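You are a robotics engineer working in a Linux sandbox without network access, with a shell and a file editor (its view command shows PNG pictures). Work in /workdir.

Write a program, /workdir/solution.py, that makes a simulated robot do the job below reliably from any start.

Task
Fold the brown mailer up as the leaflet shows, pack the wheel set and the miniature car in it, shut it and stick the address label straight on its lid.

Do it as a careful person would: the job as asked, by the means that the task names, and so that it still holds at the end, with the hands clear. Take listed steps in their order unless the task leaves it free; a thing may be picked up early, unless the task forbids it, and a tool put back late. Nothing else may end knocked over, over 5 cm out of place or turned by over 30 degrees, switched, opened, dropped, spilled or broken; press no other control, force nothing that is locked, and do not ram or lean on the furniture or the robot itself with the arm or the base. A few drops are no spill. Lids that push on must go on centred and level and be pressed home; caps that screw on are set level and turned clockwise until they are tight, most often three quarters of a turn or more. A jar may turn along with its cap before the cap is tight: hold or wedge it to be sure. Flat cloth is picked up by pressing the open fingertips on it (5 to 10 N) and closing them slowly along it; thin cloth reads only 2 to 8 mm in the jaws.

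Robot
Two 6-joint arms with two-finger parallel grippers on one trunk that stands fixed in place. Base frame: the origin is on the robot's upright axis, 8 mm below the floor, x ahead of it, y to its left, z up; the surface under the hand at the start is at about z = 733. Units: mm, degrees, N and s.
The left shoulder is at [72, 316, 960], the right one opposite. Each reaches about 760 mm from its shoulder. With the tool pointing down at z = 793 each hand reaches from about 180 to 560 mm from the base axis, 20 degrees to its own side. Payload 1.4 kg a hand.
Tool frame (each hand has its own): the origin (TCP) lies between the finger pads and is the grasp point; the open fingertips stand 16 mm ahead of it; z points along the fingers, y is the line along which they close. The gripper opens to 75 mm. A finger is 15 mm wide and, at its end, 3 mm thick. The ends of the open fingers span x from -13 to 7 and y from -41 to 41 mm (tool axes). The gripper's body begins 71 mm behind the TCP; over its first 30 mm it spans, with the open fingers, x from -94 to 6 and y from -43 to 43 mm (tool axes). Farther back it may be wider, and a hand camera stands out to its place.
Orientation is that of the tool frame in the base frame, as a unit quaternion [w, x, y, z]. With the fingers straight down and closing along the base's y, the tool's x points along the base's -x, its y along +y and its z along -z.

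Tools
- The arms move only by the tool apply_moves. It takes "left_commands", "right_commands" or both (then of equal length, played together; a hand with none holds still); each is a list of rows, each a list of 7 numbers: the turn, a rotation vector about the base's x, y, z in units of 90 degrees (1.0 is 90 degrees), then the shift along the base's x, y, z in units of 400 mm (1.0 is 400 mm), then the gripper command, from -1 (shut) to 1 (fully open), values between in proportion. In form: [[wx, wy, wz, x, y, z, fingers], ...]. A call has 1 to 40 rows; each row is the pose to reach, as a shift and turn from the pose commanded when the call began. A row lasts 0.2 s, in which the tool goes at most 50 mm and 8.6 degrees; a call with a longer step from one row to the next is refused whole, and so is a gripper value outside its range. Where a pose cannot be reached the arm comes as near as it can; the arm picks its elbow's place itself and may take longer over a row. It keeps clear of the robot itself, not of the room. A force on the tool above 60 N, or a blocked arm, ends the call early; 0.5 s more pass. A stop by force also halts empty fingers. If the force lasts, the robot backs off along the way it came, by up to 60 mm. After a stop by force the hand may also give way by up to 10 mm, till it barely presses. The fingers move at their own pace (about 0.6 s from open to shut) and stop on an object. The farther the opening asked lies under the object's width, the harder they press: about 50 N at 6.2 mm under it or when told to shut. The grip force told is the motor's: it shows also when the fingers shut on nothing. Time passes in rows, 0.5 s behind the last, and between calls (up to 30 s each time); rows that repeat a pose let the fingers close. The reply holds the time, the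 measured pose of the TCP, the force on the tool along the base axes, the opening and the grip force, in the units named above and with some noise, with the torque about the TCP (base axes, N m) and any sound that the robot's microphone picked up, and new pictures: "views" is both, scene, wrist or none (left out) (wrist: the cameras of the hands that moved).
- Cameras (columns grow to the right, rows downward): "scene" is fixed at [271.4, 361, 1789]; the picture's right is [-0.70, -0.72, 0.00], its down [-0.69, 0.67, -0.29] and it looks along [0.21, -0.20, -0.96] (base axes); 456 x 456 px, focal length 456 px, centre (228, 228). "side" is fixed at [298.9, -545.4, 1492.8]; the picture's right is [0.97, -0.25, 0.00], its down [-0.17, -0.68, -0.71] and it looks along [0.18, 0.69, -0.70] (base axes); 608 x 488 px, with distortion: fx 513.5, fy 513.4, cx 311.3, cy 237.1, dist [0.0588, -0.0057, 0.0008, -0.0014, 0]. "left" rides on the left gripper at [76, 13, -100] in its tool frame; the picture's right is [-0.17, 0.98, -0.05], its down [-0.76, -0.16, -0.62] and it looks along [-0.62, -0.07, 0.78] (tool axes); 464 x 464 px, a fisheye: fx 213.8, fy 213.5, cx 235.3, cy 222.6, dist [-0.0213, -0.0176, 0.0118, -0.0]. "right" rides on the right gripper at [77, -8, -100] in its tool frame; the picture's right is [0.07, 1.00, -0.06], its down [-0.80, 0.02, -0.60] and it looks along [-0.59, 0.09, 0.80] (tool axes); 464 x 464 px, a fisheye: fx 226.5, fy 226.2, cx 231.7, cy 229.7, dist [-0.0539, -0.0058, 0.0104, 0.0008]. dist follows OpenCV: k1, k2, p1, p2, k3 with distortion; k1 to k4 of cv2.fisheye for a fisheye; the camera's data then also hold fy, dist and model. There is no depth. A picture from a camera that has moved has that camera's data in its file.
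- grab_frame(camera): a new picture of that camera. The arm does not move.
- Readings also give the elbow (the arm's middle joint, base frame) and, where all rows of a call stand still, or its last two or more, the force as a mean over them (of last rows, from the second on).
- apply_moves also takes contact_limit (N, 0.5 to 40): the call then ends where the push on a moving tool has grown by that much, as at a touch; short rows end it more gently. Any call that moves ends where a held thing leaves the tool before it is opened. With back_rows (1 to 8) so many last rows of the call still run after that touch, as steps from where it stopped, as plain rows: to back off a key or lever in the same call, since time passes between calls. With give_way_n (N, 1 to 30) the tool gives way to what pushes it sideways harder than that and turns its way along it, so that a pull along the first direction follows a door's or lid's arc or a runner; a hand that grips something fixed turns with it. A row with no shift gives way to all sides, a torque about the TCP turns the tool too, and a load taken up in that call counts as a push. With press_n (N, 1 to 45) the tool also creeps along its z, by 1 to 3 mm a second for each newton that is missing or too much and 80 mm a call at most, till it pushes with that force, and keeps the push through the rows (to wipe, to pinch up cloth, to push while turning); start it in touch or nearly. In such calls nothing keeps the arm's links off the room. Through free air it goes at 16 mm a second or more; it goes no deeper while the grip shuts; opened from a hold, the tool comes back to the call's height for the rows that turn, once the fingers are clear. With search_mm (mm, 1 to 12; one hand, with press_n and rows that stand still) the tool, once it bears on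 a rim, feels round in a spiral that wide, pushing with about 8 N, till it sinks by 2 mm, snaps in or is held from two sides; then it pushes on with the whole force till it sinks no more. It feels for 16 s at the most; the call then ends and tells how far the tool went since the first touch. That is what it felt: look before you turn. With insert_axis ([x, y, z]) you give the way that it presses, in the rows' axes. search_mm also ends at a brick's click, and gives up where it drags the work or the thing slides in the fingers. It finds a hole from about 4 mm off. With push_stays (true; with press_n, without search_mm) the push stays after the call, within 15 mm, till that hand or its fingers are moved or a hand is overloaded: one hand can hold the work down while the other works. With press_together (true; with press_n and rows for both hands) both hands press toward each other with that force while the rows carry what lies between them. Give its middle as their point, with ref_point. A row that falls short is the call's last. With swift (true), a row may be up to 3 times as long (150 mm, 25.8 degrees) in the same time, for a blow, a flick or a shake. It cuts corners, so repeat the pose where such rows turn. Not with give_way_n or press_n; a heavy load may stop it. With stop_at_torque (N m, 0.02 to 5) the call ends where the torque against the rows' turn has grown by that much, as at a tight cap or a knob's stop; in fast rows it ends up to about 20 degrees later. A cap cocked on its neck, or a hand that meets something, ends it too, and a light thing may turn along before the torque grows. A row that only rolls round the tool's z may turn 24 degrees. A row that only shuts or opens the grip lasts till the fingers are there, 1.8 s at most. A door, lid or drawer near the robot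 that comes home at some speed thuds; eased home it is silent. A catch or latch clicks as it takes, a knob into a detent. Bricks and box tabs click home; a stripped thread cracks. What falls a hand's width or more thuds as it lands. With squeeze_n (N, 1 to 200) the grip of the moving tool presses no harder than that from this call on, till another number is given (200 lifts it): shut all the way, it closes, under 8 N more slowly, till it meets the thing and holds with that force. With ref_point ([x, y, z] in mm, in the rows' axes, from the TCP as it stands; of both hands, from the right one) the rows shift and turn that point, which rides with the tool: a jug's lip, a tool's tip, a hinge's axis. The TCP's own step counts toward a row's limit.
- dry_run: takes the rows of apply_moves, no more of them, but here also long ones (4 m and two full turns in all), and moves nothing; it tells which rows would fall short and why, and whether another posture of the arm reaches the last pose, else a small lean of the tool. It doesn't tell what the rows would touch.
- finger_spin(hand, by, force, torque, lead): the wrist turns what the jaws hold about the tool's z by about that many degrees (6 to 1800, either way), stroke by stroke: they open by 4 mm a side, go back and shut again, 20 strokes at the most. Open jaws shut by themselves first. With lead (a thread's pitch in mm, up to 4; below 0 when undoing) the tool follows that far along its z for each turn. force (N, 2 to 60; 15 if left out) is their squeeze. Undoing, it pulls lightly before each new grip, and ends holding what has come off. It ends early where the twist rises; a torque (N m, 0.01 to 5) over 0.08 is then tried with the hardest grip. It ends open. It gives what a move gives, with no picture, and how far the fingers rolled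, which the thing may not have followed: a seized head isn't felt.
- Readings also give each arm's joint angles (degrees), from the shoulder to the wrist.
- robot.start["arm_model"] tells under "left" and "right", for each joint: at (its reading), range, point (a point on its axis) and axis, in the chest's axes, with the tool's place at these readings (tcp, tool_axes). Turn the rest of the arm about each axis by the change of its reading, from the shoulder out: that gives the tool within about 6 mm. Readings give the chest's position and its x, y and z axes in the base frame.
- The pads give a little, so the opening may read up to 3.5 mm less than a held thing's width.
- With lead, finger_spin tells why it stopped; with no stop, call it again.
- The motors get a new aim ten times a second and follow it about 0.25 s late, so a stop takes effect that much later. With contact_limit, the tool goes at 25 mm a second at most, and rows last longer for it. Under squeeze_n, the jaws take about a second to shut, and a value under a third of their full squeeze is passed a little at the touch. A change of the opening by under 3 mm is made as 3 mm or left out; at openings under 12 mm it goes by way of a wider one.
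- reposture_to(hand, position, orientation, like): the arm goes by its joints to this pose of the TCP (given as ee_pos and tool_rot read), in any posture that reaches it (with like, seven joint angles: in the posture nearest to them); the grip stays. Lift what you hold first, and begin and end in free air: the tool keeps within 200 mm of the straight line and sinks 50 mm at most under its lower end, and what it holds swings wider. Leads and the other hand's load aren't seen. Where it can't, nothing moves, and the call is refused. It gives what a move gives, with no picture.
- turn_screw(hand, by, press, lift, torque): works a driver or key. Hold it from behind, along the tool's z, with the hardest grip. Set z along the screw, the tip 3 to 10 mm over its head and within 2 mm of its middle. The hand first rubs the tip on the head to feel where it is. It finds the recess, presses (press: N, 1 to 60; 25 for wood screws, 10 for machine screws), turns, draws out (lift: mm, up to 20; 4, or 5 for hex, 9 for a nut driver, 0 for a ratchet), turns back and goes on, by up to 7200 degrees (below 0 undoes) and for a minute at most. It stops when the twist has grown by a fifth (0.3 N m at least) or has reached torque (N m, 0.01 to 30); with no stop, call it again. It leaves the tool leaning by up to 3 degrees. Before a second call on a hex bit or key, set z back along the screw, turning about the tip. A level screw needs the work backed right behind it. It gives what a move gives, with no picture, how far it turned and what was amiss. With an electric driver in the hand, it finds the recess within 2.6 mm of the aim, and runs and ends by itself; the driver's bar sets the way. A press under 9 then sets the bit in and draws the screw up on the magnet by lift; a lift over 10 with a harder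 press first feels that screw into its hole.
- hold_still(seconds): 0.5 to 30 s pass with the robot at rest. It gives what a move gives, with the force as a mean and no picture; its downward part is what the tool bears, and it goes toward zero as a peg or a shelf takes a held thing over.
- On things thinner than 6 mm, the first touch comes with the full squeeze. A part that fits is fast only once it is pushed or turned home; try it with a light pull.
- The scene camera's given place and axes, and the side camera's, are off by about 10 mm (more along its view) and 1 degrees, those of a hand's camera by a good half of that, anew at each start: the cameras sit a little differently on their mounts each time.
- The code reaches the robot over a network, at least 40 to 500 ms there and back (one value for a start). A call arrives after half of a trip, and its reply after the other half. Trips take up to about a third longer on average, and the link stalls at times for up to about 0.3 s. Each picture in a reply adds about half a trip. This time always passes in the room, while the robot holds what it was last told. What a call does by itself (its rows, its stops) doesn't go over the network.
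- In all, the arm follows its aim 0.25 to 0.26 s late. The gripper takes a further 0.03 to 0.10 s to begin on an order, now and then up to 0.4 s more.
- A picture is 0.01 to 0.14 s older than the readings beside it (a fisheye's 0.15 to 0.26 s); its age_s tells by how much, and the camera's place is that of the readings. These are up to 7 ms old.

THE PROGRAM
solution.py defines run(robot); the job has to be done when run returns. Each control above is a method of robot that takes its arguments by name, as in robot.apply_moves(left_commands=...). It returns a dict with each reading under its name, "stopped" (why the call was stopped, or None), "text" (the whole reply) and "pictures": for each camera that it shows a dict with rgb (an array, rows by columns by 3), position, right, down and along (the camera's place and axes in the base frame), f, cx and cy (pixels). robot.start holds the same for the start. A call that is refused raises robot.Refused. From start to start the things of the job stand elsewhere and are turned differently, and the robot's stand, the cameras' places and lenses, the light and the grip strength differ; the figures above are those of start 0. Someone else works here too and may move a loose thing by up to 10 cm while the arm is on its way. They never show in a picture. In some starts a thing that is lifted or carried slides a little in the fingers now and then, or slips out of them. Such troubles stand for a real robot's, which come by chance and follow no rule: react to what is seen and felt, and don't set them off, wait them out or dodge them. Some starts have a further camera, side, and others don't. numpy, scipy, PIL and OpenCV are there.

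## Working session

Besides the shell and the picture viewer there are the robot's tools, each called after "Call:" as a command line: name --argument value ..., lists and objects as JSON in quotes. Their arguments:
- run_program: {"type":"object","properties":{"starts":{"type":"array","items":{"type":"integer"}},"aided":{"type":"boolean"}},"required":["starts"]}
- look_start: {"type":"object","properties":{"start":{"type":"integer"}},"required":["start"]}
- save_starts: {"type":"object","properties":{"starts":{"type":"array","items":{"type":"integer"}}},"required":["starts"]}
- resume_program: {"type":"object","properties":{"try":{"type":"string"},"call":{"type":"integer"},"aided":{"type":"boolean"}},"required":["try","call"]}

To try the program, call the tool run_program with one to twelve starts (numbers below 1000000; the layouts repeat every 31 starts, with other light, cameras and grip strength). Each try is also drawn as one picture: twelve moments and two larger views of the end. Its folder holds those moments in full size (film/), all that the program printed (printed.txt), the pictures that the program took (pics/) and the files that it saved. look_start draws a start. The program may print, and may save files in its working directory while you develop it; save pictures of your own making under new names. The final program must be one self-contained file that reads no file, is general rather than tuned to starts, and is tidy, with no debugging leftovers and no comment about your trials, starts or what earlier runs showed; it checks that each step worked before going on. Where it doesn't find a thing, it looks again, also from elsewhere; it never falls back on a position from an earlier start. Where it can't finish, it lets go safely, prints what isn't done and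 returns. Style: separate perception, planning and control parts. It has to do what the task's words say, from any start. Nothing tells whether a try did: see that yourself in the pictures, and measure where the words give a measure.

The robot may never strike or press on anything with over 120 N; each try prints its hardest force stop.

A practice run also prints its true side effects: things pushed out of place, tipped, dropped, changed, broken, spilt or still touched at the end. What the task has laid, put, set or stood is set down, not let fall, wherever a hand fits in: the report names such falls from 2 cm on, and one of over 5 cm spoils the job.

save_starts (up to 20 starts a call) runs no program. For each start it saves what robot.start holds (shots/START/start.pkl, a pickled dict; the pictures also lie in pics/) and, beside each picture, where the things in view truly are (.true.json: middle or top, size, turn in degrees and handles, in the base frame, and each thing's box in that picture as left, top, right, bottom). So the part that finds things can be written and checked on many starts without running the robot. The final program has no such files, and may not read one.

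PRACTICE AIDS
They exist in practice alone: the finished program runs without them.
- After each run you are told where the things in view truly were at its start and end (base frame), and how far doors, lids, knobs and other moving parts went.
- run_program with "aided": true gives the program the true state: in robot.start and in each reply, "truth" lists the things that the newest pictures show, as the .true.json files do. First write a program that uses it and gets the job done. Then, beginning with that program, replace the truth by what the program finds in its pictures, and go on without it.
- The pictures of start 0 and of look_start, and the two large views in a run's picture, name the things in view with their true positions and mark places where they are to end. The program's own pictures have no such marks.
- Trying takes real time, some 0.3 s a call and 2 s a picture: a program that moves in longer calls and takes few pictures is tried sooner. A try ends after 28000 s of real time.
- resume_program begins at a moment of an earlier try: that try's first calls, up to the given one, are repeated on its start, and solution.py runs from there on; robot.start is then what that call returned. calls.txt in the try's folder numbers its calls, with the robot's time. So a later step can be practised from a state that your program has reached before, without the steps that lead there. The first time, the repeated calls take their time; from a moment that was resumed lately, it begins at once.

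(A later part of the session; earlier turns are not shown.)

```bash
cd /workdir && sed -n 231,650p src/70_*.py
```

```text
        super().__init__(robot)
        self.loads, self.stations, self.quarter_turn = {}, {}, []

    def survey(self):
        self.find_blank()
        pictures = self.calibrate(FIRST_VIEWS, 250)
        pictures.append(self.look_down_at(LEFT, self.mailer.pose.p + (40, 300, 0), 260))
        feeder = self.locate_feeder(search_feeder(pictures, self.palettes, self.mailer.pose.p + (60, -350, 0), 320)[0].pose.p)
        self.table = find_table(pictures, self.palettes, self.mailer, feeder)
        self.plan()
        for name in PACKING_PLACES:
            for picture in pictures[::-1]:
                good = find_good(name, picture, self.palettes[picture.hand], self.table, self.table.pose @ (230, -250, 0), 330)
                if good:
                    self.goods[name] = good
                    break
            else:
                self.locate_good(name)

    def plan(self):
        places = [level_pose(x, y, self.table_height, yaw) @ LABEL_PLACE for x, y, yaw in ((430, 80, FACING), (460, 140, FACING + 10))]
        self.loads = workloads(plan_pinch(self.arms[RIGHT].errors, self.table.feeder.pose @ Pose(LABEL_ON_FEEDER), places))
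        self.stations = plan_stations(self.loads, self.table)
        self.quarter_turn = plan_turn(Mailer(self.stations['long walls'], WALLS_UP), self.stations['right ears'], self.table)

    def others(self, name):
        return [good for other, good in self.goods.items() if other != name]

    def pick_up(self, name):
        """Takes a good in the left hand and lifts it a little."""
        reserve, blocked = JOINT_RESERVE, []
        for _ in self.tries('the %s could not be picked up' % name, 8):
            good = self.locate_good(name)
            box = [Block(self.mailer.pose @ part.pose, part.size) for part in OPEN_BOX if 'back' in self.mailer.angles]
            grasp = plan_grasp(self.arms[LEFT].errors, good, self.others(name) + box + [self.table.crate], reserve, blocked)
            with self.guarded():
                if not grasp:
                    self.play(rake(good), Pose())
                    continue
                blocked.append(grasp.pose)
                self.play(straddle_good(grasp), Pose())
                if self.arms[LEFT].tip.p[2] > grasp.pose.p[2] + 7:
                    raise Mishap('the hand came down on something')
                blocked.pop()
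                self.play(grip_good(grasp), Pose())
                if self.arms[LEFT].width > 0.5 * good.size[1]:
                    self.arms.move({LEFT: [grasp.pose.shifted(15 * Z)]}, SLOW, carrying=True)
                    return grasp
                self.let_go(LEFT, grip=grasp.opening)
            reserve += 1

    def carry(self, grasp, path, goal):
        """Carries the held good along a path and sets it down; where the way is barred, it is put back."""
        hand = self.arms[LEFT]
        try:
            self.play(lower_good(path, goal), Pose())
        except Mishap as mishap:
            if hand.width < 10 or 'left the tool' in str(mishap):
                raise
            passed, goal = path[:np.argmin([hand.tip.gap(pose)[0] for pose in path])], grasp.pose
            aloft = Pose((*hand.tip.p[:2], self.table_height + 100), hand.tip.R)
            self.play(lower_good([aloft, *passed[::-1], goal.shifted(20 * Z)], goal), Pose())
        self.play(leave_good(goal, hand.width), Pose())

    def swept(self, route=()):
        """Where on the table the mailer or a hand will pass, or a good would be out of reach behind the lid."""
        hulls = [self.stations[name] @ load.hull[load.hull[:, 2] < 35] for name, load in self.loads.items()]
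        hulls += [pose @ (scale * FLAT_OUTLINE) for pose in route for scale in (1, 0.4)]
        hulls += [pose @ FLAT_OUTLINE[np.abs(FLAT_OUTLINE[:, 1]) < 60] for pose in self.quarter_turn]
        return cKDTree(np.vstack(hulls + [behind_the_lid(self.stations['packing'])])[:, :2])

    def parked(self, name, swept, grasp=None):
        return plan_parking(self.arms[LEFT].errors, self.goods[name], self.others(name), swept, self.table, grasp)

    def park(self, name, grasp, swept):
        parked = self.parked(name, swept, grasp)
        with self.guarded():
            self.carry(grasp, [pose.shifted(28 * Z) for pose in (grasp.pose, parked.pose @ grasp.hold)], parked.pose @ grasp.hold)
            self.goods[name] = parked

    def clear_the_way(self, route):
        """Sets aside the goods that lie in the way, if there is a better place for them."""
        def room(good):
            return swept.query(good.footprint()[:, :2])[0].min()

        swept = self.swept(route)
        for _ in range(4):
            blocking = [name for name, good in self.goods.items() if room(good) < min(14, room(self.parked(name, swept)) - 8)]
            if not blocking:
                return
            name = min(blocking, key=lambda name: np.linalg.norm(self.goods[name].pose.p - arm_foot(LEFT)))
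            self.retire(RIGHT)
            self.park(name, self.pick_up(name), swept)
            self.locate_good(name)

    def is_at(self, station, lenience):
        """Whether the mailer stands about as well as at a station."""
        load, goal = self.loads[station], self.stations[station]
        goal.p[2] = self.table_height
        return (np.all(self.mailer.pose.gap(goal) < vec(15, 4) * lenience)
                or load.cost(self.mailer.pose, self.table) < load.cost(goal, self.table) + 2 * lenience)

    def slide_blank(self):
        lenience = 1.0
        for _ in self.tries('the flat mailer could not be slid into place', 12):
            if self.is_at('long walls', lenience):
                break
            lenience += 0.5 * self.is_at('long walls', 3)
            strokes = plan_strokes(self.mailer.pose, self.stations['long walls'], self.table)
            self.clear_the_way([pose for _, route in strokes for pose in route])
            with self.guarded():
                self.stroke(*strokes[0])
            self.inspect(HANDS, BALANCE_POINT)
        self.clear_the_way([self.mailer.pose])
        self.calibrate(WORKING_VIEWS, 210)

    def stroke(self, cage, route):
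        """The fingertips feel for the table and then barely press on it, so that they slide freely."""
        def both(speed, *stops, **options):
            paths = {hand: [cage.step(hand, pose, felt[hand] + w, *more) for pose, w, *more in stops] for hand in HANDS}
            return self.arms.move(paths, speed, **options)

        def feel():
            return {hand: np.clip(self.arms[hand].tip.p[2] - self.table_height, -8, 6) for hand in HANDS}

        def strayed(pose):
            return np.any(self.mailer.pose.gap(pose) > vec(25, 12))

        self.inspect(HANDS, BALANCE_POINT)
        if strayed(route[0]):
            return
        pose, felt = self.mailer.pose, dict.fromkeys(HANDS, 0.0)
        both(FAST, (pose, 100, 10), (pose, 30, 10))
        both(SLOW, (pose, 0, 10), (pose, -4, 10, 3), rest=2)
        felt = feel()
        both(CREEP, (pose, -4, 10), (pose, -4, 0), rest=1)
        for start in range(1, len(route), 5):
            poses, felt = route[start:start + 5], feel()
            reply, pose = both(SLOW, *[(pose, -4, 0) for pose in poses], rest=2, views='wrist'), poses[-1]
            fit = self.fit([self.picture(hand, reply) for hand in HANDS], Mailer(pose), {})
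            self.mailer = fit.mailer if fit.good else Mailer(pose)
            if strayed(pose) or not fit.good:
                break
        both(SLOW, (pose, 2, 3), (pose, 20, 5))
        both(FAST, (pose, 120, 10))

    def prise_up(self, hand, panel, name, target, hold=None):
        for attempt in self.tries('the %s could not be bent up' % name, 7):
            if self.mailer.angles.get(name, 0) > 8:
                return
            with self.guarded():
                if hold:
                    self.take_hold(hold)
                self.inspect([hand], target)
                self.play(prise(hand, panel, attempt))
            self.inspect([hand], target, {name: 16}, spread=16)

    def prise_edges(self):
        for hand, panel, target in ((LEFT, 'flap', (0, 150, 0)), (RIGHT, 'front', (0, -40, 0))):
            self.retire(OTHER[hand])
            self.prise_up(hand, panel, panel, target)

    def fold_back_wall(self):
        self.play([beside_long_wall(LEFT)])
        for attempt in self.tries('the back wall does not stay up', 4):
            with self.guarded():
                if self.mailer.angles.get('back', 0) < 55:
                    self.take_hold(HOLD_FOR_LID)
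                    self.inspect([LEFT], (0, 150, 0))
                    self.play(take_flap())
                    if self.arms[LEFT].width < CARD / 4:
                        raise Mishap('the fingers missed the flap')
                    self.play(swing_lid())
                    self.release_hold(12)
                self.take_hold(HOLD_FOR_BACK_WALL)
                self.play(set_back_wall(1 + 0.3 * attempt))
                self.release_hold()
            angle = self.inspect(HANDS, (0, 50, 40), {'back': 88, 'lid': 0, 'flap': -10, 'left back ear': -25, 'right back ear': -25})['back']
            self.play([beside_long_wall(LEFT)])
            if angle > 85 - attempt:
                return

    def fold_front_wall(self):
        self.play([beside_long_wall(RIGHT)])
        for attempt in self.tries('the front wall does not stay up', 4):
            with self.guarded():
                self.take_hold(HOLD_FOR_FRONT_WALL)
                self.play(set_front_wall(1 + 0.3 * attempt))
            if self.inspect([RIGHT], (0, -110, 20), {'front': 88, 'left front ear': -25, 'right front ear': -25})['front'] > 85 - attempt:
                return

    def bring_to(self, station, lenience=1.0):
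        """Slides the box by its front wall; tells whether that was needed."""
        goal = self.stations[station]
        for attempt in self.tries('the mailer could not be moved into place', 5):
            if self.is_at(station, lenience + attempt / 3):
                return attempt > 0
            with self.guarded():
                self.release_hold()
                self.retire(RIGHT)
                if self.mailer.angles.get('flap', 0) > 30:
                    self.play([beside_end(LEFT)])
                self.take_hold(GRIP_FOR_TURNING)
                held = GRIP_FOR_TURNING[-1].steps[-1]
                self.arms.move({LEFT: [held.within(pose) for pose in plan_turn(self.mailer, goal, self.table)]}, BRISK, rest=1)
                self.mailer = Mailer(goal, self.mailer.angles)
                self.release_hold()
            self.inspect(HANDS, (0, 0, 30))

    def fold_ears(self, hand, station):
        """The edge of the end wall is lifted first, while the ears still leave room for that."""
        hold, target = HOLD_BY_FLAT_END[OTHER[hand]], (60 * END[hand], 0, 20)
        self.release_hold()
        self.bring_to(station)
        self.play([beside_end(hand)])
        self.prise_up(hand, 'inner', hand + ' inner', (100 * END[hand], 0, 10), hold)
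        for _ in self.tries('the %s ears do not stay in' % hand, 4):
            loose = [wall for wall in ('back', 'front') if self.mailer.angles['%s %s ear' % (hand, wall)] < 60]
            if not loose:
                return
            self.bring_to(station, 3)
            with self.guarded():
                self.take_hold(hold)
                for wall in loose:
                    self.play(fold_ear(hand, wall))
            self.inspect([hand], target, {'%s %s ear' % (hand, wall): 95 for wall in loose}, spread=10)

    def fold_right_ears(self):
        self.fold_ears(RIGHT, 'right ears')

    def fold_left_ears(self):
        self.fold_ears(LEFT, LEFT)
        self.take_hold(HOLD_BY_FLAT_END[RIGHT])
        self.play(draw_walls_in(LEFT) + [beside_end(LEFT)])

    def roll_left_wall(self):
        self.lock_end_wall(LEFT, HOLD_FOR_ROLLING)

    def roll_right_wall(self):
        self.release_hold()
        self.bring_to(RIGHT)
        self.play([beside_end(RIGHT)])
        self.lock_end_wall(RIGHT, HOLD_BY_LEFT_WALL)

    def lock_end_wall(self, hand, hold):
        panels = [hand + ' ' + panel for panel in ('outer', 'top', 'inner')]
        for _ in self.tries('the %s end wall does not lock' % hand, 4):
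            if self.mailer.angles.get(panels[0], 0) > 80:
                return
            self.bring_to(hand, 3)
            self.arms.sounds, lying = '', self.mailer.angles.get(panels[0], 0) < 25
            with self.guarded():
                self.take_hold(hold)
                self.inspect([hand], (100 * END[hand], 0, 10), {panels[2]: 16} if lying else None, spread=16)
                if lying:
                    self.prise_up(hand, 'inner', panels[2], (100 * END[hand], 0, 10), hold)
                self.play(roll_end_wall(hand, lying))
                self.press_tabs_home(hand)
                self.play(leave_end_wall(hand))
            if 'click' in self.arms.sounds:
                self.mailer = self.mailer.folded(dict.fromkeys(held_by_tabs(hand), 89.5))
                self.inspect([hand], (70 * END[hand], 0, 20))
            else:
                self.inspect([hand], (100 * END[hand], 0, 20), dict(zip(panels, (52, 36, 68))), 20)

    def press_tabs_home(self, hand):
        for force in (42, 46, 50, 50):
            self.play(squeeze_end_wall(hand))
            for up in range(2, 15, 2):
                if self.arms[hand].width > 10.2:
                    self.play(ease_end_wall(hand, up))
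            if self.arms[hand].squeeze > 14:
                self.play(loosen_on_end_wall(hand))
            self.play(press_end_wall(hand, force) + square_end_wall(hand))
            if 'click' in self.arms.sounds:
                return

    def pack(self):
        self.release_hold()
        self.bring_to('packing')
        self.retire(RIGHT)
        for _ in self.tries('the goods could not be packed', 8):
            self.inspect([LEFT], (-20, 0, 20))
            if self.bring_to('packing', 3):
                self.retire(RIGHT)
            picture, = self.look({LEFT: self.mailer.pose @ pointing((55, -15, 135), -X, (-10, -12))})
            seen = {name: find_inside(name, picture, self.palettes[LEFT], self.mailer) for name in PACKING_PLACES}
            outside = [name for name, u in seen.items() if u is None]
            self.play([beside_end(LEFT)])
            if not outside:
                return
            self.goods = {name: self.goods[name] for name in outside if name in self.goods}
            usual = PACKING_PLACES[outside[0]]
            self.pack_good(outside[0], -usual if any(u and u * usual > 0 for u in seen.values()) else usual)

    def pack_good(self, name, u):
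        grasp, box = self.pick_up(name), self.mailer.pose
        if not grasp.fits_box:
            return self.park(name, grasp, self.swept())
        inside = packing_pose(u, grasp)
        with self.guarded():
            self.carry(grasp, [box @ pose for pose in way_into_box(box.inverse() @ grasp.pose, inside)], box @ inside)

    def crease_lid(self):
        """Bends the tuck flap and the wings about square to the upright lid."""
        bent = {'lid': 0, 'flap': int(self.mailer.angles['flap'])}
        for _ in self.tries('the flap and the wings do not stay bent', 8):
            angles = self.inspect(HANDS, (0, 0, 60), bent)
            slack = [hand for hand in HANDS if angles.get(hand + ' wing', 0) < 80]
            if angles['flap'] < 45:
                hand, moves, bent = LEFT, crease_flap(self.mailer.lid_lean, angles['flap']), {'lid': 0, 'flap': 65}
            elif slack:
                hand, moves, bent = slack[0], crease_wing(slack[0]), {'lid': 0, slack[0] + ' wing': 92}
            else:
                return
            self.bring_to('packing', 3)
            with self.guarded():
                self.play([beside_end(hand), beside_end(OTHER[hand])])
                self.take_hold(HOLD_BY_FRONT_WALL[OTHER[hand]])
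                self.play(moves)
                self.release_hold()

    def shut(self):
        """A lid that is ajar is pressed down again; one that has sprung half open is raised and tucked in anew."""
        for attempt in self.tries('the lid does not stay shut', 5):
            with self.guarded():
                if 25 < self.mailer.lid_lean < 70:
                    self.work_on_lid(raise_lid(self.mailer.lid_lean, self.mailer.angles['flap']))
                    self.crease_lid()
                if self.mailer.lid_lean < 70:
                    self.bring_to('closing')
                    self.work_on_lid(tuck_flap_in(self.mailer.lid_lean, self.mailer.angles['flap'], 119 + 2 * attempt) + press_lid())
                else:
                    self.play([beside_end(RIGHT), Move(LEFT, [Step(Pose((-15, -35, 130), OVER_LID), 56)], FAST)] + press_lid())
                self.play(leave_lid())
            self.inspect(HANDS, (0, 0, 40), {'lid': 90, 'flap': 90})
            if self.mailer.lid_lean > 87 - 3 * attempt:
                return

    def work_on_lid(self, moves):
        self.play([beside_end(hand) for hand in HANDS])
        self.take_hold(HOLD_BY_RIGHT_RIM)
        self.play(moves + LEAVE_RIGHT_RIM)
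        self.release_hold(130)

    def stick_label(self):
        """Holds the label square over the lid, lays it down and pins its far end."""
        for attempt in self.tries('the label could not be taken from the feeder', 4):
            feeder_empty = (attempt or not self.pinch) and not self.peel_label()
            self.inspect([LEFT], (0, 0, 40))
            self.play(BESIDE_LABEL)
            if self.square_label(self.mailer.pose @ LABEL_PLACE) or feeder_empty:
                break
        self.play(self.pinch.lay() + PIN_LABEL, self.mailer.pose @ LABEL_PLACE)

    def peel_label(self):
        """Takes the label from the feeder, with a last look from close by; tells whether it was still there."""
        self.retire(LEFT)
        label = self.locate_label()
        if label:
            pinch = plan_pinch(self.arms[RIGHT].errors, label, [self.mailer.pose @ LABEL_PLACE])
            hover, *moves = pinch.peel()
            self.play([hover], label)
            seen, share = fit_label(self.picture(RIGHT), label)
            self.play(moves, seen if share > 0.6 else label)
            self.pinch = pinch
        elif not self.pinch:
            raise Failure('there is no label on the feeder')
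        return bool(label)

    def square_label(self, place):
        """Tells whether the label is in the fingers."""
        for attempt in range(4):
            self.play(self.pinch.show(), place)
            seen = self.sight_label(self.pinch.shown)
            if not seen:
                return attempt > 0
            if self.pinch.correct(seen) < 1:
                break
        return True

    def smooth_label(self):
        place, pinch, self.pinch = self.mailer.pose @ LABEL_PLACE, self.pinch, None
        self.play(pinch.leave() if pinch else [], place)
        self.let_go(LEFT)
        self.retire(RIGHT)
        self.play(SMOOTH_LABEL, place)
        seen = self.sight_label(Pose())
        if not seen or abs(seen.yaw) > 4:
            raise Failure('the label does not lie straight on the lid')

    STEPS = {survey: 'finding the things', slide_blank: 'laying the flat mailer out', prise_edges: 'lifting its edges',
             fold_back_wall: 'the back wall', fold_front_wall: 'the front wall', fold_right_ears: 'the right ears',
             fold_left_ears: 'the left ears', roll_left_wall: 'the left end wall', roll_right_wall: 'the right end wall',
             pack: 'packing the goods', crease_lid: 'bending the flap and the wings', shut: 'shutting the lid',
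             stick_label: 'sticking the label on', smooth_label: 'smoothing the label down straight'}

    def do(self, step):
        for _ in self.tries('the arms were stopped again and again'):
            with self.guarded():
                return step(self)


def run(robot):
    job = Job(robot)
    undone = dict(Job.STEPS)
    try:
        for step in Job.STEPS:
            job.do(step)
            del undone[step]
    except Failure as failure:
        print('Stopped: %s. Not done: %s.' % (failure, ', '.join(undone.values())))
    job.come_clear()
```

```bash
cd /workdir && cat src/40_*.py src/42_*.py src/44_*.py
```

```text
# =====================================================================================================
# Perception: pictures
# =====================================================================================================

class Posture:
    """The state of an arm at the moment of a picture."""

    def __init__(self, data, hand):
        self.q, self.heading, self.load = hand.loaded_q, hand.heading, gravity_torques(hand.name, hand.loaded_q)
        self.mount = hand.reading.inverse() @ Pose(data['position'], np.array([data['right'], data['down'], data['along']]).T)

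    def camera_pose(self, errors):
        return errors.true_tcp(self.q, self.heading, self.load) @ self.mount @ errors.eye


class Picture:
    """A picture of a hand's fisheye camera."""

    def __init__(self, data, hand):
        self.hand, self.posture = hand.name, Posture(data, hand)
        self.pose = self.posture.camera_pose(hand.errors)
        self.focal, self.centre = vec(data['f'], data.get('fy', data['f'])), vec(data['cx'], data['cy']) - 0.5
        self.distortion = np.r_[data['dist'][::-1], 1]
        self.rgb = np.asarray(data['rgb'], np.float32)
        logs = np.log(cv2.GaussianBlur(self.rgb, (0, 0), 0.9) + 4)
        self.tint, self.light = logs[..., :2] - logs[..., 1:], logs.mean(axis=2)
        self.clear = self.field_of_view(hand.width)

    def field_of_view(self, opening):
        """The pixels inside the lens's circle that the gripper leaves free."""
        field = cv2.circle(np.zeros(self.light.shape, np.uint8), self.centre.astype(int), int(0.47 * len(self.light)), 1, -1)
        hull = gripper_hull(opening + 4)
        for part in (hull[:, 2] >= -55, hull[:, 2] <= -55):
            pixels = self.project(hull[part] + TCP_TO_TIP + 3 * Z, self.posture.mount)
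            cv2.fillConvexPoly(field, cv2.convexHull(pixels.astype(np.int32)), 0)
        return field > 0

    def project(self, points, pose=None):
        local = (pose or self.pose).inverse() @ points
        radius = np.linalg.norm(local[..., :2], axis=-1) + 1e-9
        angle = np.minimum(np.arctan2(radius, local[..., 2]), 1.5)
        return local[..., :2] * (angle * np.polyval(self.distortion, angle ** 2) / radius)[..., None] * self.focal + self.centre

    def at(self, image, points):
        """What an image of this picture's size shows at these points of the room."""
        return sample(image, self.project(points))

    def silhouette(self, rims):
        mask = np.zeros(self.light.shape, np.uint8)
        pixels = np.round(16 * self.project(np.vstack(rims))).astype(np.int32)
        for outline in np.split(pixels, np.cumsum([len(rim) for rim in rims])[:-1]):
            cv2.fillPoly(mask, [outline], 1, shift=4)
        return mask


def sample(image, pixels):
    grid = pixels.astype(np.float32).reshape(len(pixels), -1, 2)
    return cv2.remap(np.asarray(image, np.float32), grid, None, cv2.INTER_LINEAR).reshape(pixels.shape[:-1] + image.shape[2:])


def ramp(values, zero, one):
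    return np.clip((values - zero) / (one - zero), 0, 1)


class Palette:
    """The colours of the card and of the table, as one camera shows them."""

    def __init__(self, picture, blank):
        inside = picture.silhouette(blank.rims())
        around = (cv2.dilate(inside, np.ones((41, 41))) > cv2.dilate(inside, np.ones((13, 13)))) & picture.clear
        around &= picture.light > np.median(picture.light[around])
        self.table = np.median(picture.tint[around], axis=0)
        card = (cv2.erode(inside, np.ones((9, 9))) > 0) & picture.clear
        card &= picture.tint.sum(axis=2) >= min(self.table.sum() + 0.2, picture.tint[card].sum(axis=1).max())
        self.card = np.median(picture.tint[card], axis=0)

    def hues(self, picture):
        """Each pixel's tint as its share of the way from table to card, and as its step aside (yellow over zero)."""
        axis = (self.card - self.table) / np.sum((self.card - self.table) ** 2)
        return (picture.tint - self.table) @ axis, (picture.tint - self.table) @ (-axis[1], axis[0])

    def card_and_ground(self, picture):
        """How surely each pixel shows card, and how surely it shows what lies behind; a gripper is neither."""
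        brown, aside = self.hues(picture)
        card = ramp(brown, 0.35, 0.65) * ramp(np.abs(aside) / np.maximum(brown, 1), 0.5, 0.3) * picture.clear
        level = np.percentile(picture.light[card > 0.9], 75) if (card > 0.9).any() else 0
        return card, (1 - card) * ramp(picture.light, level - 0.25, level) * picture.clear

    def table_light(self, picture):
        pale = picture.clear & (np.abs(picture.tint - self.table).max(axis=2) < 0.12)
        return np.percentile(picture.light[pale if pale.sum() > 500 else picture.clear], 50)


# =====================================================================================================
# Perception: the mailer's outline, and the arms' calibration on it
# =====================================================================================================

def best_match(image, template_at, yaws):
    """Score, row and column of the template's middle, and yaw at which a turned template fits an image best."""
    found = []
    for yaw in yaws:
        template = template_at(yaw).astype(np.float32)
        margin = len(template) // 2
        scores = cv2.matchTemplate(np.pad(image.astype(np.float32), margin), template, cv2.TM_CCORR)
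        found.append((scores.max(), np.unravel_index(scores.argmax(), scores.shape), yaw))
    return max(found)


def search_blank(picture, table_height):
    """A rough pose of the flat blank: where its shape best covers what is browner than the table."""
    step, reach = 5.0, 64
    grid = level_grid(level_pose(450, 0, table_height, 0), 450, 700, step)
    warmth, light, clear = (picture.at(image, grid) for image in (picture.tint.sum(axis=2), picture.light, picture.clear))
    bright = light > np.percentile(light[clear > 0.5], 65)
    excess = warmth - np.median(warmth[bright])
    brown = ramp(excess, 0.12, 0.3) * ramp(excess, 1.4, 1.0)
    evidence = (brown - (1 - brown) * ramp(light - np.median(light[bright]), -0.7, -0.4)) * clear

    def template_at(yaw):
        inside = np.zeros((2 * reach + 1,) * 2, np.uint8)
        for rim in Mailer(level_pose(0, 0, 0, yaw)).rims():
            cv2.fillPoly(inside, [np.round(rim[:, 1::-1] / step + reach).astype(np.int32)], 1)
        return 2.0 * inside - cv2.dilate(inside, cv2.getStructuringElement(cv2.MORPH_ELLIPSE, (13, 13)))

    _, cell, yaw = best_match(evidence, template_at, range(-180, 180, 4))
    return Mailer(level_pose(*grid[cell], yaw))


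class EdgeMatches:
    """Points of the mailer's silhouette, and where a picture shows the card to end near each of them."""

    def __init__(self, picture, card, ground, mailer, radius):
        points, tangents, faces = mailer.edges()
        pixels = picture.project(points)
        along = unit(picture.project(points + tangents) - pixels)
        normals = np.c_[along[:, 1], -along[:, 0]]
        outward = picture.project(points + np.cross(tangents, faces)) - pixels
        normals *= np.sign(np.sum(outward * normals, axis=1))[:, None]
        face = np.sign(np.sum((picture.project(points + faces) - pixels) * normals, axis=1))
        pixels = picture.project(points + face[:, None] * faces)

        def across(image, offsets):
            return sample(image, pixels[:, None] + normals[:, None] * offsets[..., None])

        free = across(picture.silhouette(mailer.rims()), np.arange(2.0, 8.0)).max(axis=1) < 0.5
        offsets = np.arange(-radius - 4, radius + 4.1, 0.5)
        before, behind = (cv2.blur(across(image, offsets), (7, 1)) for image in (card, ground))
        contrast = before[:, 3:-13] + behind[:, 13:-3]
        best = np.argmax(contrast - 0.15 * np.abs(offsets[8:-8]) / radius, axis=1)
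        offset = offsets[8:-8][best]
        for _ in range(2):
            window = np.arange(-3.0, 3.1, 0.5)
            rise = np.maximum(np.diff(across(picture.rgb[..., 1], offset[:, None] + window), axis=1), 0) ** 2
            offset = offset + rise @ (window[1:] - 0.25) / (rise.sum(axis=1) + 1e-6)
        self.shown = free & (across(card + ground, vec(-4, -2, 2, 4)).mean(axis=1) > 0.7)
        self.found = free & (contrast[np.arange(len(best)), best] > 1.5)
        self.face, self.normals = face[self.found, None], normals[self.found]
        self.pixels = (pixels + offset[:, None] * normals)[self.found]
        self.picture = picture

    def misses(self, edges, camera):
        points, _, faces = edges
        pixels = self.picture.project(points[self.found] + self.face * faces[self.found], camera)
        return np.sum((pixels - self.pixels) * self.normals, axis=1)


def refine(misses, values, spread, tolerance, rounds=3):
    """Robust least squares with a prior round zero; gives the values and the information that the misses hold."""
    for _ in range(rounds):
        residual = misses(values)
        slopes = np.array([(misses(values + 0.01 * step) - residual) / 0.01 for step in np.eye(len(values))]).T
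        change = np.zeros(len(values))
        for _ in range(4):
            weights = 0.1 / (tolerance ** 2 + (residual + slopes @ change) ** 2)
            information = slopes.T @ (weights[:, None] * slopes)
            change = -np.linalg.solve(information + np.diag(spread ** -2.0), slopes.T @ (weights * residual) + values / spread ** 2)
        values = values + change
    return values, information


class Sighting:
    """The pose of a camera against the flat blank, measured on the blank's outline."""

    SPREAD, JITTER = vec(30, 30, 30, 5, 5, 5), vec(0.4, 0.4, 0.4, 0.06, 0.06, 0.06)

    def __init__(self, picture, palette, blank):
        card, ground = palette.card_and_ground(picture)
        trial, edges, change = copy(picture), blank.edges(), np.zeros(6)
        for radius, tolerance in ((28, 7), (18, 4), (10, 2), (5, 1), (3, 0.5)):
            matches = EdgeMatches(trial, card, ground, blank, radius)
            change, information = refine(lambda x: matches.misses(edges, nudged(picture.pose, x)), change, self.SPREAD, tolerance)
            trial.pose = nudged(picture.pose, change)
        self.hits = int(np.sum(np.abs(matches.misses(edges, trial.pose)) < 0.8))
        self.good = self.hits >= max(60, 0.6 * matches.shown.sum())
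        self.hand, self.posture, self.camera = picture.hand, picture.posture, blank.pose.inverse() @ trial.pose
        covariance = np.linalg.inv(information + np.diag(self.SPREAD ** -2.0)) + np.diag(self.JITTER ** 2)
        self.weight = np.linalg.cholesky(np.linalg.inv(covariance)).T


class Calibration:
    """Finds the errors of both arms, and the places where the blank has lain, from all sightings of it."""

    def __init__(self):
        self.errors = {name: ArmErrors(name) for name in HANDS}
        self.places, self.sightings, self.cost = [], [], 0.0

    def add(self, place, sightings):
        """Takes in sightings of the blank at a new place; gives how that shifts what was seen before, or None if they clash."""
        places, size = self.places + [place], len(ArmErrors.TYPICAL)
        every = self.sightings + [(len(self.places), sighting) for sighting in sightings]

        def unpack(values):
            errors = {name: ArmErrors(name, values[k * size:(k + 1) * size]) for k, name in enumerate(HANDS)}
            return errors, [level_pose(x, y, values[2 * size], yaw) for x, y, yaw in values[2 * size + 1:].reshape(-1, 3)]

        def misfit(values):
            errors, poses = unpack(values)
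            misses = np.array([seen.weight @ difference(poses[index] @ seen.camera, seen.posture.camera_pose(errors[seen.hand]))
                               for index, seen in every])
            misses /= (1 + np.sum(misses ** 2, axis=1, keepdims=True) / 25) ** 0.25
            return np.r_[misses.ravel(), np.concatenate([(errors[name].values - ArmErrors.TYPICAL) / ArmErrors.SPREAD for name in HANDS])]

        if min(sum(seen.hand == name for seen in sightings) for name in HANDS) < 2:
            return None
        start = np.r_[self.errors[LEFT].values, self.errors[RIGHT].values, place.p[2], np.ravel([(*p.p[:2], p.yaw) for p in places])]
        result = least_squares(misfit, start, x_scale='jac', ftol=1e-3, max_nfev=12)
        if result.cost - self.cost > 40 + 6 * len(sightings):
            return None
        (self.errors, self.places), self.sightings, self.cost = unpack(result.x), every, result.cost
        return self.places[0] @ places[0].inverse()


# =====================================================================================================
# Perception: the mailer as it is being folded
# =====================================================================================================

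class View:
    """A picture with what it shows of card, of the ground behind it, and of edges."""

    def __init__(self, picture, palette):
        self.picture = picture
        self.card, self.ground = palette.card_and_ground(picture)
        image = np.dstack([picture.light, 0.3 * cv2.GaussianBlur(np.clip(palette.hues(picture)[0], -0.3, 1), (0, 0), 1.0)])
        self.slopes = np.dstack([cv2.Sobel(image, -1, *order) / 8 for order in ((1, 0), (0, 1))]).astype(np.float32)
        self.open = cv2.dilate(self.card + self.ground, np.ones((5, 5))).astype(np.float32) * picture.clear


class PanelMatches:
    """Points of the panels' edges that aren't hidden, and the clearest edge of the picture near each of them."""

    def __init__(self, view, mailer, radius):
        points, tangents, _ = mailer.edges()
        self.picture, pixels = view.picture, view.picture.project(points)
        along = view.picture.project(points + tangents) - pixels
        shown = (np.linalg.norm(along, axis=1) > 0.35) & (sample(view.open, pixels) > 0.5) & ~mailer.hides(points, view.picture.pose.p)
        along = unit(along)
        normals, offsets = np.c_[along[:, 1], -along[:, 0]], np.arange(-radius - 1, radius + 1.1, 0.5)
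        slopes = sample(view.slopes, pixels[:, None] + normals[:, None] * offsets[:, None])[shown].reshape(-1, len(offsets), 2, 2)
        across, lengthwise = (np.linalg.norm(np.einsum('nd,nkdc->nkc', way[shown], slopes), axis=2) for way in (normals, along))
        peak = (across >= np.roll(across, 1, axis=1)) & (across >= np.roll(across, -1, axis=1)) & (np.abs(offsets) <= radius)
        strength = peak * ramp(across - 2 * lengthwise, 0.002, 0.02) * (1 - (offsets / (radius + 1)) ** 2)
        best = strength.max(axis=1)
        self.shown, self.found = len(best), np.flatnonzero(shown)[best > 0.3]
        self.normals = normals[self.found]
        self.pixels = pixels[self.found] + offsets[strength.argmax(axis=1)[best > 0.3], None] * self.normals
        distinct = np.unique(self.pixels // 5 @ (1000, 1), return_index=True)[1]
        self.support = best[best > 0.3][distinct].sum() - 0.5 * np.sum(1 - best)

    def misses(self, edges, camera):
        return np.sum((self.picture.project(edges[0][self.found], camera) - self.pixels) * self.normals, axis=1) / 2


class MailerFit:
    """The mailer's pose and the angles of its bent panels, as measured in some pictures."""

    def __init__(self, pictures, palettes, table, expected, ranges):
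        self.views = [View(picture, palettes[picture.hand]) for picture in pictures]
        self.table, self.expected = table, expected
        loose_walls = [wall for wall in ('back', 'front') if expected.angles.get(wall, 0) > 60 and wall not in expected.locked]
        self.ranges = {**dict.fromkeys(loose_walls, (66, 96)), **ranges}
        self.mailer = self.fit(expected)
        if self.share_shown(self.mailer) < 0.68:
            self.mailer = max(self.mailer, self.fit(expected, by_colour=False), key=self.support)
        if self.share_shown(self.mailer) < 0.62:
            self.mailer = max([self.mailer] + [self.fit(start) for start in self.search_poses(expected)], key=self.support)
        self.agreement = self.share_shown(self.mailer)
        self.good = self.agreement > 0.5

    def share_shown(self, mailer):
        """The share of the model's edges that the pictures show."""
        matches = [PanelMatches(view, mailer, 2) for view in self.views]
        return sum(len(match.found) for match in matches) / max(sum(match.shown for match in matches), 200)

    def cover(self, mailer):
        rims = mailer.rims()
        return sum(np.sum((view.card - 0.3 * view.ground)[view.picture.silhouette(rims) > 0]) for view in self.views)

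    def support(self, mailer):
        return sum(PanelMatches(view, mailer, 3).support for view in self.views)

    def search_poses(self, mailer):
        """For each of several turns, the place on the table where the mailer covers most card."""
        def best_near(middle, reach, step, yaw):
            places = [p for p in level_grid(middle.pose, reach, reach, step).reshape(-1, 3) if min(self.table.margin(p), self.table.clearance(p)) > 0]
            return max((Mailer(level_pose(*p, yaw), mailer.angles) for p in places), key=self.cover, default=middle)

        rough = best_near(best_near(mailer, 280, 40, mailer.pose.yaw), 40, 20, mailer.pose.yaw)
        return [best_near(rough, 24, 8, mailer.pose.yaw + turned) for turned in range(-36, 37, 12)]

    def search_angles(self, mailer):
        for name, (low, high) in self.ranges.items():
            mailer = max((mailer.folded({name: angle}) for angle in range(low, high + 1, 3)),
                         key=lambda trial: self.support(trial) - 0.05 * abs(trial.angles[name] - self.expected.angles[name]))
        return mailer

    def adjust(self, start, stages, by_colour):
        """Draws the model's edges onto those of the pictures. The card's colour leads from farther off, but glare may hide it."""
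        names = [name for name in start.angles if 'top' not in name and name not in self.expected.locked]

        def changed(values):
            return Mailer(start.pose @ level_pose(*values[:2], 0, values[2]), start.angles).folded(
                {name: start.angles[name] + change for name, change in zip(names, values[3:])})

        def misses(values):
            edges = changed(values).edges()
            return np.concatenate([found.misses(edges, found.picture.pose) for found in matches])

        values, spread = np.zeros(3 + len(names)), np.r_[15, 15, 6, np.full(len(names), 6.0)]
        for radius, tolerance in stages:
            matches = [EdgeMatches(view.picture, view.card, view.ground, changed(values), radius) for view in self.views if by_colour]
            matches += [PanelMatches(view, changed(values), min(radius, 10)) for view in self.views if radius <= 10 or not by_colour]
            values, _ = refine(misses, values, spread, tolerance, rounds=2)
        return changed(values)

    def fit(self, start, by_colour=True):
        rough = self.adjust(start, ((18, 4), (10, 2), (5, 1)), by_colour)
        return self.adjust(self.search_angles(Mailer(rough.pose, start.angles)), ((6, 1.5), (3, 0.7)), by_colour)
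```

```bash
cd /workdir && cat src/46_*.py src/54_*.py
```

```text
# =====================================================================================================
# Perception: the table, the label feeder and the goods
# =====================================================================================================

def top_view(pictures, palettes, grid):
    """Tint and light against the table's at the points of a level grid, as most pictures show them; nan where none does."""
    layers = []
    for picture in pictures:
        palette, pixels = palettes[picture.hand], picture.project(grid)
        layer = sample(np.dstack([picture.tint - palette.table, picture.light - palette.table_light(picture)]), pixels)
        layers.append(np.ma.masked_array(layer, np.repeat(sample(picture.clear, pixels)[..., None] < 0.99, 3, axis=2)))
    return np.ma.median(np.ma.stack(layers), axis=0).filled(np.nan)


def edge_strengths(view):
    """For each row of a top view, how clearly the colour changes across it all along."""
    change = np.linalg.norm(view[4:] + view[3:-1] - view[1:-3] - view[:-4], axis=2) / 2
    strengths = np.nansum(ramp(change, 0.03, 0.18), axis=1) / np.maximum(np.isfinite(change).sum(axis=1), 0.7 * view.shape[1])
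    return np.pad(strengths, 2)


def first_edge(strengths, step):
    """Distance to the first clear edge, or to the end if none shows."""
    strengths = np.r_[strengths, 0.25]
    first = np.argmax(strengths >= 0.7 * strengths.max())
    return step * (first + np.argmax(cv2.blur(strengths[:, None], (1, 3))[first:first + 3]))


def find_table(pictures, palettes, blank, feeder):
    """The near edge, the left edge and the foot of the leaflet are the first long lines round the blank."""
    step, middle, found = 4.0, 170, []
    grid = level_grid(level_pose(*blank.pose.p, 0), middle * step, middle * step, step)
    view = top_view(pictures, palettes, grid)
    view[(cKDTree(np.vstack(blank.rims())).query(grid, distance_upper_bound=20)[0] < 20) | (grid[..., 0] < BODY[0][1][0] + 28)] = np.nan
    for yaw in np.arange(-30, 30.1, 1.0):
        turned = cv2.warpAffine(view, cv2.getRotationMatrix2D((middle, middle), -yaw, 1), view.shape[:2], flags=cv2.INTER_NEAREST)
        edges = [edge_strengths(strip) for strip in (turned[middle:middle - 90:-1, middle - 110:middle + 100],
                                                     turned[middle:middle + 130, middle - 45:middle + 45],
                                                     turned[middle - 20:middle + 60, middle:].swapaxes(0, 1))]
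        found.append((sum(cv2.blur(edge[:, None], (1, 3)).max() for edge in edges), yaw, [first_edge(edge, step) for edge in edges]))
    _, yaw, (near, far, left) = max(found)
    return Table(level_pose(*blank.pose.p, yaw) @ Pose((-near, left, 0)), near + far, feeder)


def rectangle(frame, size, half, step):
    """A template that is one inside a rectangle."""
    local = frame.inverse() @ level_grid(Pose(), half, half, step)
    return np.prod(ramp(np.abs(local[..., :2]) - np.array(size[:2]) / 2, step / 2, -step / 2), axis=2)


def search_feeder(pictures, palettes, near, radius):
    """The feeder, a dark square with the light label over its front edge, and how well that shape fits (1 at best)."""
    step = 4.0
    grid = level_grid(level_pose(near[0], near[1], near[2] + FEEDER_SIZE[2], 0), radius, radius, step)
    view = top_view(pictures, palettes, grid)
    brown = ramp(view[..., :2].sum(axis=2), 0.1, 0.3) * ramp(view[..., 2], -0.1, -0.3)
    dark = np.nan_to_num((2 * ramp(view[..., 2], -0.3, -0.8) - 1) * (1 - brown))

    def template_at(yaw):
        frame = level_pose(0, 0, 0, yaw)
        label = rectangle(frame @ Pose(LABEL_ON_FEEDER), LABEL_SIZE, 112, step)
        return (1 - label) * (2 * rectangle(frame, FEEDER_SIZE, 112, step) - rectangle(frame, FEEDER_SIZE + 20, 112, step)) - 2 * label

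    score, cell, yaw = best_match(dark, template_at, range(-165, -14, 3))
    return Block(level_pose(*grid[cell][:2], near[2], yaw), FEEDER_SIZE), score / np.abs(template_at(yaw)).sum()


def fit_label(picture, pose):
    """The label's pose near a guess and in the same plane, and the share of its outline that shows."""
    corners = np.array([(x, y, 0) for x, y in ((-1, -1), (1, -1), (1, 1), (-1, 1))]) * (*LABEL_SIZE / 2, 0)
    _, outline, tangents = trace(corners)
    paper = cv2.morphologyEx(cv2.GaussianBlur(picture.rgb[..., 2], (0, 0), 0.7), cv2.MORPH_CLOSE, np.ones((5, 5)))

    def across(trial, gap):
        return picture.at(paper, trial @ (outline + gap * np.cross(tangents, Z) * vec(-1, 1)[:, None, None]))

    changes = [vec(6 * x, 6 * y, 0, 0, 0, 6 * yaw) for x, y, yaw in product((-1, 0, 1), repeat=3)]
    for scale in np.repeat((1, 0.5, 0.25, 0.12, 0.06), 2):
        pose = max((nudged(pose, scale * change) for change in changes), key=lambda trial: np.sum((1, -1) @ across(trial, 1 + 6 * scale)))
    inside, outside = across(pose, 2.5)
    return pose, np.mean(outside < 0.7 * inside)


def find_good(name, picture, palette, table, near, radius):
    """The blue wheel set or the red car, if this picture shows it whole within a radius of a point; else None."""
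    step = 1.5
    grid = level_grid(level_pose(near[0], near[1], near[2] + 0.7 * GOODS_HEIGHT, 0), radius, radius, step)
    seen = (picture.at(picture.clear, grid) > 0.99) & (table.margin(grid) > -25) & (table.feeder.distance(grid) > 30)
    tint = picture.at(picture.tint - palette.table, grid)
    bare = seen & (np.abs(tint).max(axis=2) < 0.14)
    colour = seen * good_colour(name, tint - (np.median(tint[bare], axis=0) if bare.any() else 0), palette)
    inner = cv2.erode(seen.astype(np.uint8), np.ones((5, 5)), borderValue=0)
    for level in (0.5, 0.8, 1.1, 1.4):
        found = [(np.percentile(colour[good.distance(grid) < 0], 75), good) for good in good_sized_patches(colour > level, inner, grid, near[2])]
        strength, good = max(found, key=lambda entry: entry[0], default=(0, None))
        if strength > level + 0.3:
            return good
    return None


def good_sized_patches(mask, inner, grid, table_height):
    """Blocks for the patches of a top view that have about a good's size and lie wholly in its inner part."""
    mask = cv2.morphologyEx(cv2.medianBlur(mask.astype(np.uint8), 3), cv2.MORPH_CLOSE, np.ones((9, 9)))
    for outline in cv2.findContours(cv2.medianBlur(mask, 5), cv2.RETR_EXTERNAL, cv2.CHAIN_APPROX_NONE)[0]:
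        columns, rows = outline[:, 0].T
        middle, (length, width), yaw = cv2.minAreaRect(grid[rows, columns, :2].astype(np.float32))
        if length < width:
            length, width, yaw = width, length, yaw + 90
        if 50 < length < 110 and 16 < width < 75 and inner[rows, columns].all():
            yield Block(level_pose(*middle, table_height, yaw), (length, width, GOODS_HEIGHT))


def find_inside(name, picture, palette, mailer):
    """Where along the box a good's colour shows over its floor, or None."""
    step = 2.0
    grid = level_grid(Pose(GOODS_HEIGHT * Z), HALF_LENGTH - 8, HALF_DEPTH, step)
    colour = good_colour(name, picture.at(picture.tint - palette.table, mailer.pose @ grid), palette)
    shown = grid[colour * picture.at(picture.clear, mailer.pose @ grid) > 0.8]
    return shown[:, 0].mean() if len(shown) * step ** 2 > 300 else None


def good_colour(name, tint, palette):
    """How strongly tints, given against the table's, show a good's colour: one is typical, a half is its outline."""
    red, yellow = np.moveaxis(tint, 2, 0)
    if name == WHEEL_SET:
        return np.minimum(-red / 0.12, -(red + yellow) / 0.46)
    return (red - (palette.card - palette.table)[0]) / 0.5


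# =====================================================================================================
# Planning: the goods and the label
# =====================================================================================================

PACKING_LEAN, GRASP_HEIGHT = 30.0, 7.0
PACKING_PLACES = {WHEEL_SET: 24.0, CAR: -34.0}
OPEN_BOX = Block(Pose(), (190, 120, 70)), Block(Pose(HALF_DEPTH * Y), (260, 60, 230))


class Grasp:
    """The left fingers across a good, leaning along it toward the camera's side."""

    def __init__(self, good, yaw, lean, roll=0.0, off_centre=0.0):
        self.lean, self.opening = lean, min(OPEN, good.size[1] + 28)
        self.fits_box = lean >= PACKING_LEAN and not off_centre
        tip = pointing((off_centre - 3, 0, GRASP_HEIGHT + abs(sin(roll)) * self.opening / 3), X, (lean, 0))
        self.hold = Pose(tip.p, turn(roll * X) @ tip.R)
        self.pose = level_pose(*good.pose.p, yaw) @ self.hold


def plan_grasp(arm, good, others, reserve, blocked):
    """The squarest grasp with reach and room that is unlike the blocked ones, one that fits into the box first; or None."""
    options = [(abs(lean - PACKING_LEAN) + 100 * (lean < PACKING_LEAN) + abs(skew) + 2 * abs(roll) + 9 * abs(off_centre),
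                good.pose.yaw + flip + skew, lean, roll, off_centre) for lean, flip, skew, roll, off_centre
               in product((0, 10, 20, 30, 36, 42, 48), (0, 180), (0, -8, 8, -16, 16), (0, -5, 5, -10, 10), (0, -22, 22))]
    for _, *option in sorted(options):
        grasp = Grasp(good, *option)
        if any(np.all(grasp.pose.gap(pose) < vec(12, 15)) for pose in blocked):
            continue
        if all(arm.reserves(grasp.pose.shifted(w * Z)).min() > reserve for w in (0, 50)):
            for grasp.opening in (grasp.opening, good.size[1] + 14):
                hull = grasp.pose @ np.vstack([gripper_hull(grasp.opening), CAMERA_HULL])
                if all(other.distance(hull).min() > 2 for other in others):
                    return grasp
    return None


def straddle_good(grasp):
    return [Move(LEFT, [Step(grasp.pose.shifted(60 * Z), grasp.opening)], FAST), Move(LEFT, [grasp.pose], BRISK, rest=1)]


def grip_good(grasp):
    return [Move(LEFT, [Step(grasp.pose, 0)], rest=5, squeeze_n=20)]


def lower_good(path, goal):
    return [Move(LEFT, path, BRISK, carrying=True), Move(LEFT, [goal.shifted(2 * Z)], rest=1, carrying=True),
            Move(LEFT, [Step(goal, 0, -3 * Z)], rest=1)]


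def leave_good(pose, width):
    eased = pose.shifted(2 * Z)
    return [Move(LEFT, [eased], rest=2), Move(LEFT, [Step(eased, min(OPEN, width + 12))], rest=3, snap=True, squeeze_n=FULL_SQUEEZE),
            Move(LEFT, [pose.shifted(20 * Z)], CREEP), Move(LEFT, [pose.shifted(85 * Z)], BRISK)]


def packing_pose(u, grasp):
    return level_pose(u, 1.3 * (grasp.lean - PACKING_LEAN) - 4, CARD, -90) @ grasp.hold


def way_into_box(start, inside):
    """In the box's frame: from before the box over its front wall, from elsewhere round its left end and over the end wall."""
    u, v, _ = start.p
    if u > -170 and v < 0:
        out, over = [(u, v, 100)], [(u / 2, -80, 100)]
    else:
        out, over = [(min(u, -230), v, 40)] if v > 0 else [], [(-210, -10, 60), (-160, -15, 92)]
    over += [(inside.p[0], -15, 92), inside.p + 45 * Z]
    return [start.shifted(33 * Z), *[Pose(point, start.R) for point in out], *[Pose(point, inside.R) for point in over]]


def rake(good):
    """Draws a good that can't be grasped toward the left shoulder, or pushes it off if it lies too near."""
    homeward = (arm_foot(LEFT) - good.pose.p) * (1, 1, 0)
    way, lean = (unit(homeward), 50) if np.linalg.norm(homeward) > 400 else (-unit(homeward), 20)
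    behind = np.max((good.pose.p - good.footprint()) @ way)
    tip = pointing(good.pose.p - (behind + 24) * way + 6 * Z, np.cross(Z, homeward), lean * way)
    return [Move(LEFT, [Step(tip.shifted(45 * Z), 0)], FAST), Move(LEFT, [tip, tip.shifted(110 * way)]),
            Move(LEFT, [tip.shifted(100 * way + 60 * Z)], BRISK)]


LABEL_PLACE = Pose((0, 0, 63))
PINCH_POINT = vec(0, -27, 0)
LABEL_VIEWS = [pointing((-76 * cos(side), 9 - 76 * sin(side), w), (cos(side), sin(side))) for w in (170, 200, 235) for side in (-50, -90, -20)]
BESIDE_LABEL = [Move(LEFT, [Step(pointing((-230, 60, 190), (1, -1)), 0)], FAST)]


class Pinch:
    """The right fingers on the label's free end: the camera on one side, the hand swung aside in the plane of the jaws.

    Its moves are given in the frame of the label as it lies flat, on the feeder or on the lid.
    """

    def __init__(self, side, swing, tilt):
        self.tilt, self.lowest = tilt, 12 + 0.3 * max(side * swing, 0)
        self.awkwardness = abs(swing) / 3 + tilt / 2 - 2 * side
        self.hold = pointing(PINCH_POINT, side * X, (0, -90)) @ Pose(R=turn(side * swing * Y))

    @staticmethod
    def label_at(v, w, tilt):
        return Pose((0, v, w), turn(-tilt * X)) @ Pose(-PINCH_POINT)

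    def at(self, v, w, tilt, grip=0.0):
        """The lower fingertip at this place."""
        return Step(self.label_at(v, w, tilt) @ self.hold.shifted(grip / 2 * Z), grip)

    def peel(self):
        """The lower finger comes up from under the overhang, so that the label bends and isn't pushed end on."""
        under = 4 + 12 * sin(self.tilt) / cos(self.tilt)
        wide = (under + 9) / cos(self.tilt)
        return [Move(RIGHT, [self.at(-38, 40, self.tilt, wide)], FAST, rest=4), Move(RIGHT, [self.at(-46, 5, self.tilt, wide)], BRISK),
                Move(RIGHT, [self.at(v, -under, self.tilt, wide) for v in (-44, -28)], rest=1),
                Move(RIGHT, [self.at(-16 - 10 * cos(self.tilt), 10 * sin(self.tilt), self.tilt)], CREEP, rest=4, squeeze_n=FULL_SQUEEZE),
                Move(RIGHT, [self.at(-28, 55, self.tilt)], CREEP), Move(RIGHT, [self.at(-28, 95, self.tilt)])]

    def show(self):
        return [Move(RIGHT, [self.at(-15, 62, 32)], BRISK, rest=4)]

    def lay(self):
        path = [self.at(PINCH_POINT[1] + w ** 2 / 120, w, 27 + w / 8) for w in np.linspace(42, self.lowest, 4)]
        return [Move(RIGHT, path, rest=1)]

    def leave(self):
        path = [self.at(PINCH_POINT[1] + self.lowest ** 2 / 120 - back, self.lowest, 28, 8) for back in (0, 24)]
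        return [Move(RIGHT, path[:1], rest=3), Move(RIGHT, path[1:], CREEP), Move(RIGHT, [path[1].pose.shifted((130, 10, 50))], BRISK)]

    def correct(self, seen):
        """Takes in where the label is seen while it is shown; gives how far it sat askew in the fingers."""
        aside, ahead, *_, skew = difference(self.shown, seen)
        self.hold = level_pose(aside, ahead, 0, skew).inverse() @ self.hold
        return abs(skew)

    shown = label_at(-15, 62, 36)


def plan_pinch(arm, label, places):
    """The squarest pinch that the arm reaches on the feeder and at one of the places where the label may have to go."""
    def lack(moves, frame):
        return max(JOINT_RESERVE + 2 - min(arm.reserves(frame @ step.pose).min() for move in moves for step in move.steps), 0)

    def cost(pinch):
        return pinch.awkwardness + 5 * (lack(pinch.peel()[1:-1], label) + min(lack(pinch.lay() + pinch.leave()[:2], place) for place in places))

    return min((Pinch(*values) for values in product((1, -1), range(-60, 61, 10), (32, 40, 48, 55))), key=cost)


def press_label(u, v, lean):
    def at(w, force=0.0):
        return Step(pointing((u, v, w), NEAR_SIDE, (lean, 0)), 0, -force * Z)

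    return [Move(LEFT, [at(18)], BRISK), Move(LEFT, [at(0), at(0, 8)], rest=2), Move(LEFT, [at(0), at(18)], BRISK)]


PIN_LABEL = press_label(0, 28, -25)[:2]
SMOOTH_LABEL = [move for u, v in ((0, 33), (0, 20), (0, 7), (0, -7), (0, -20), (0, -33), (20, -33), (20, 0), (20, 33), (-20, 33), (-20, 0), (-20, -33))
                for move in press_label(u, v, -15)]
```

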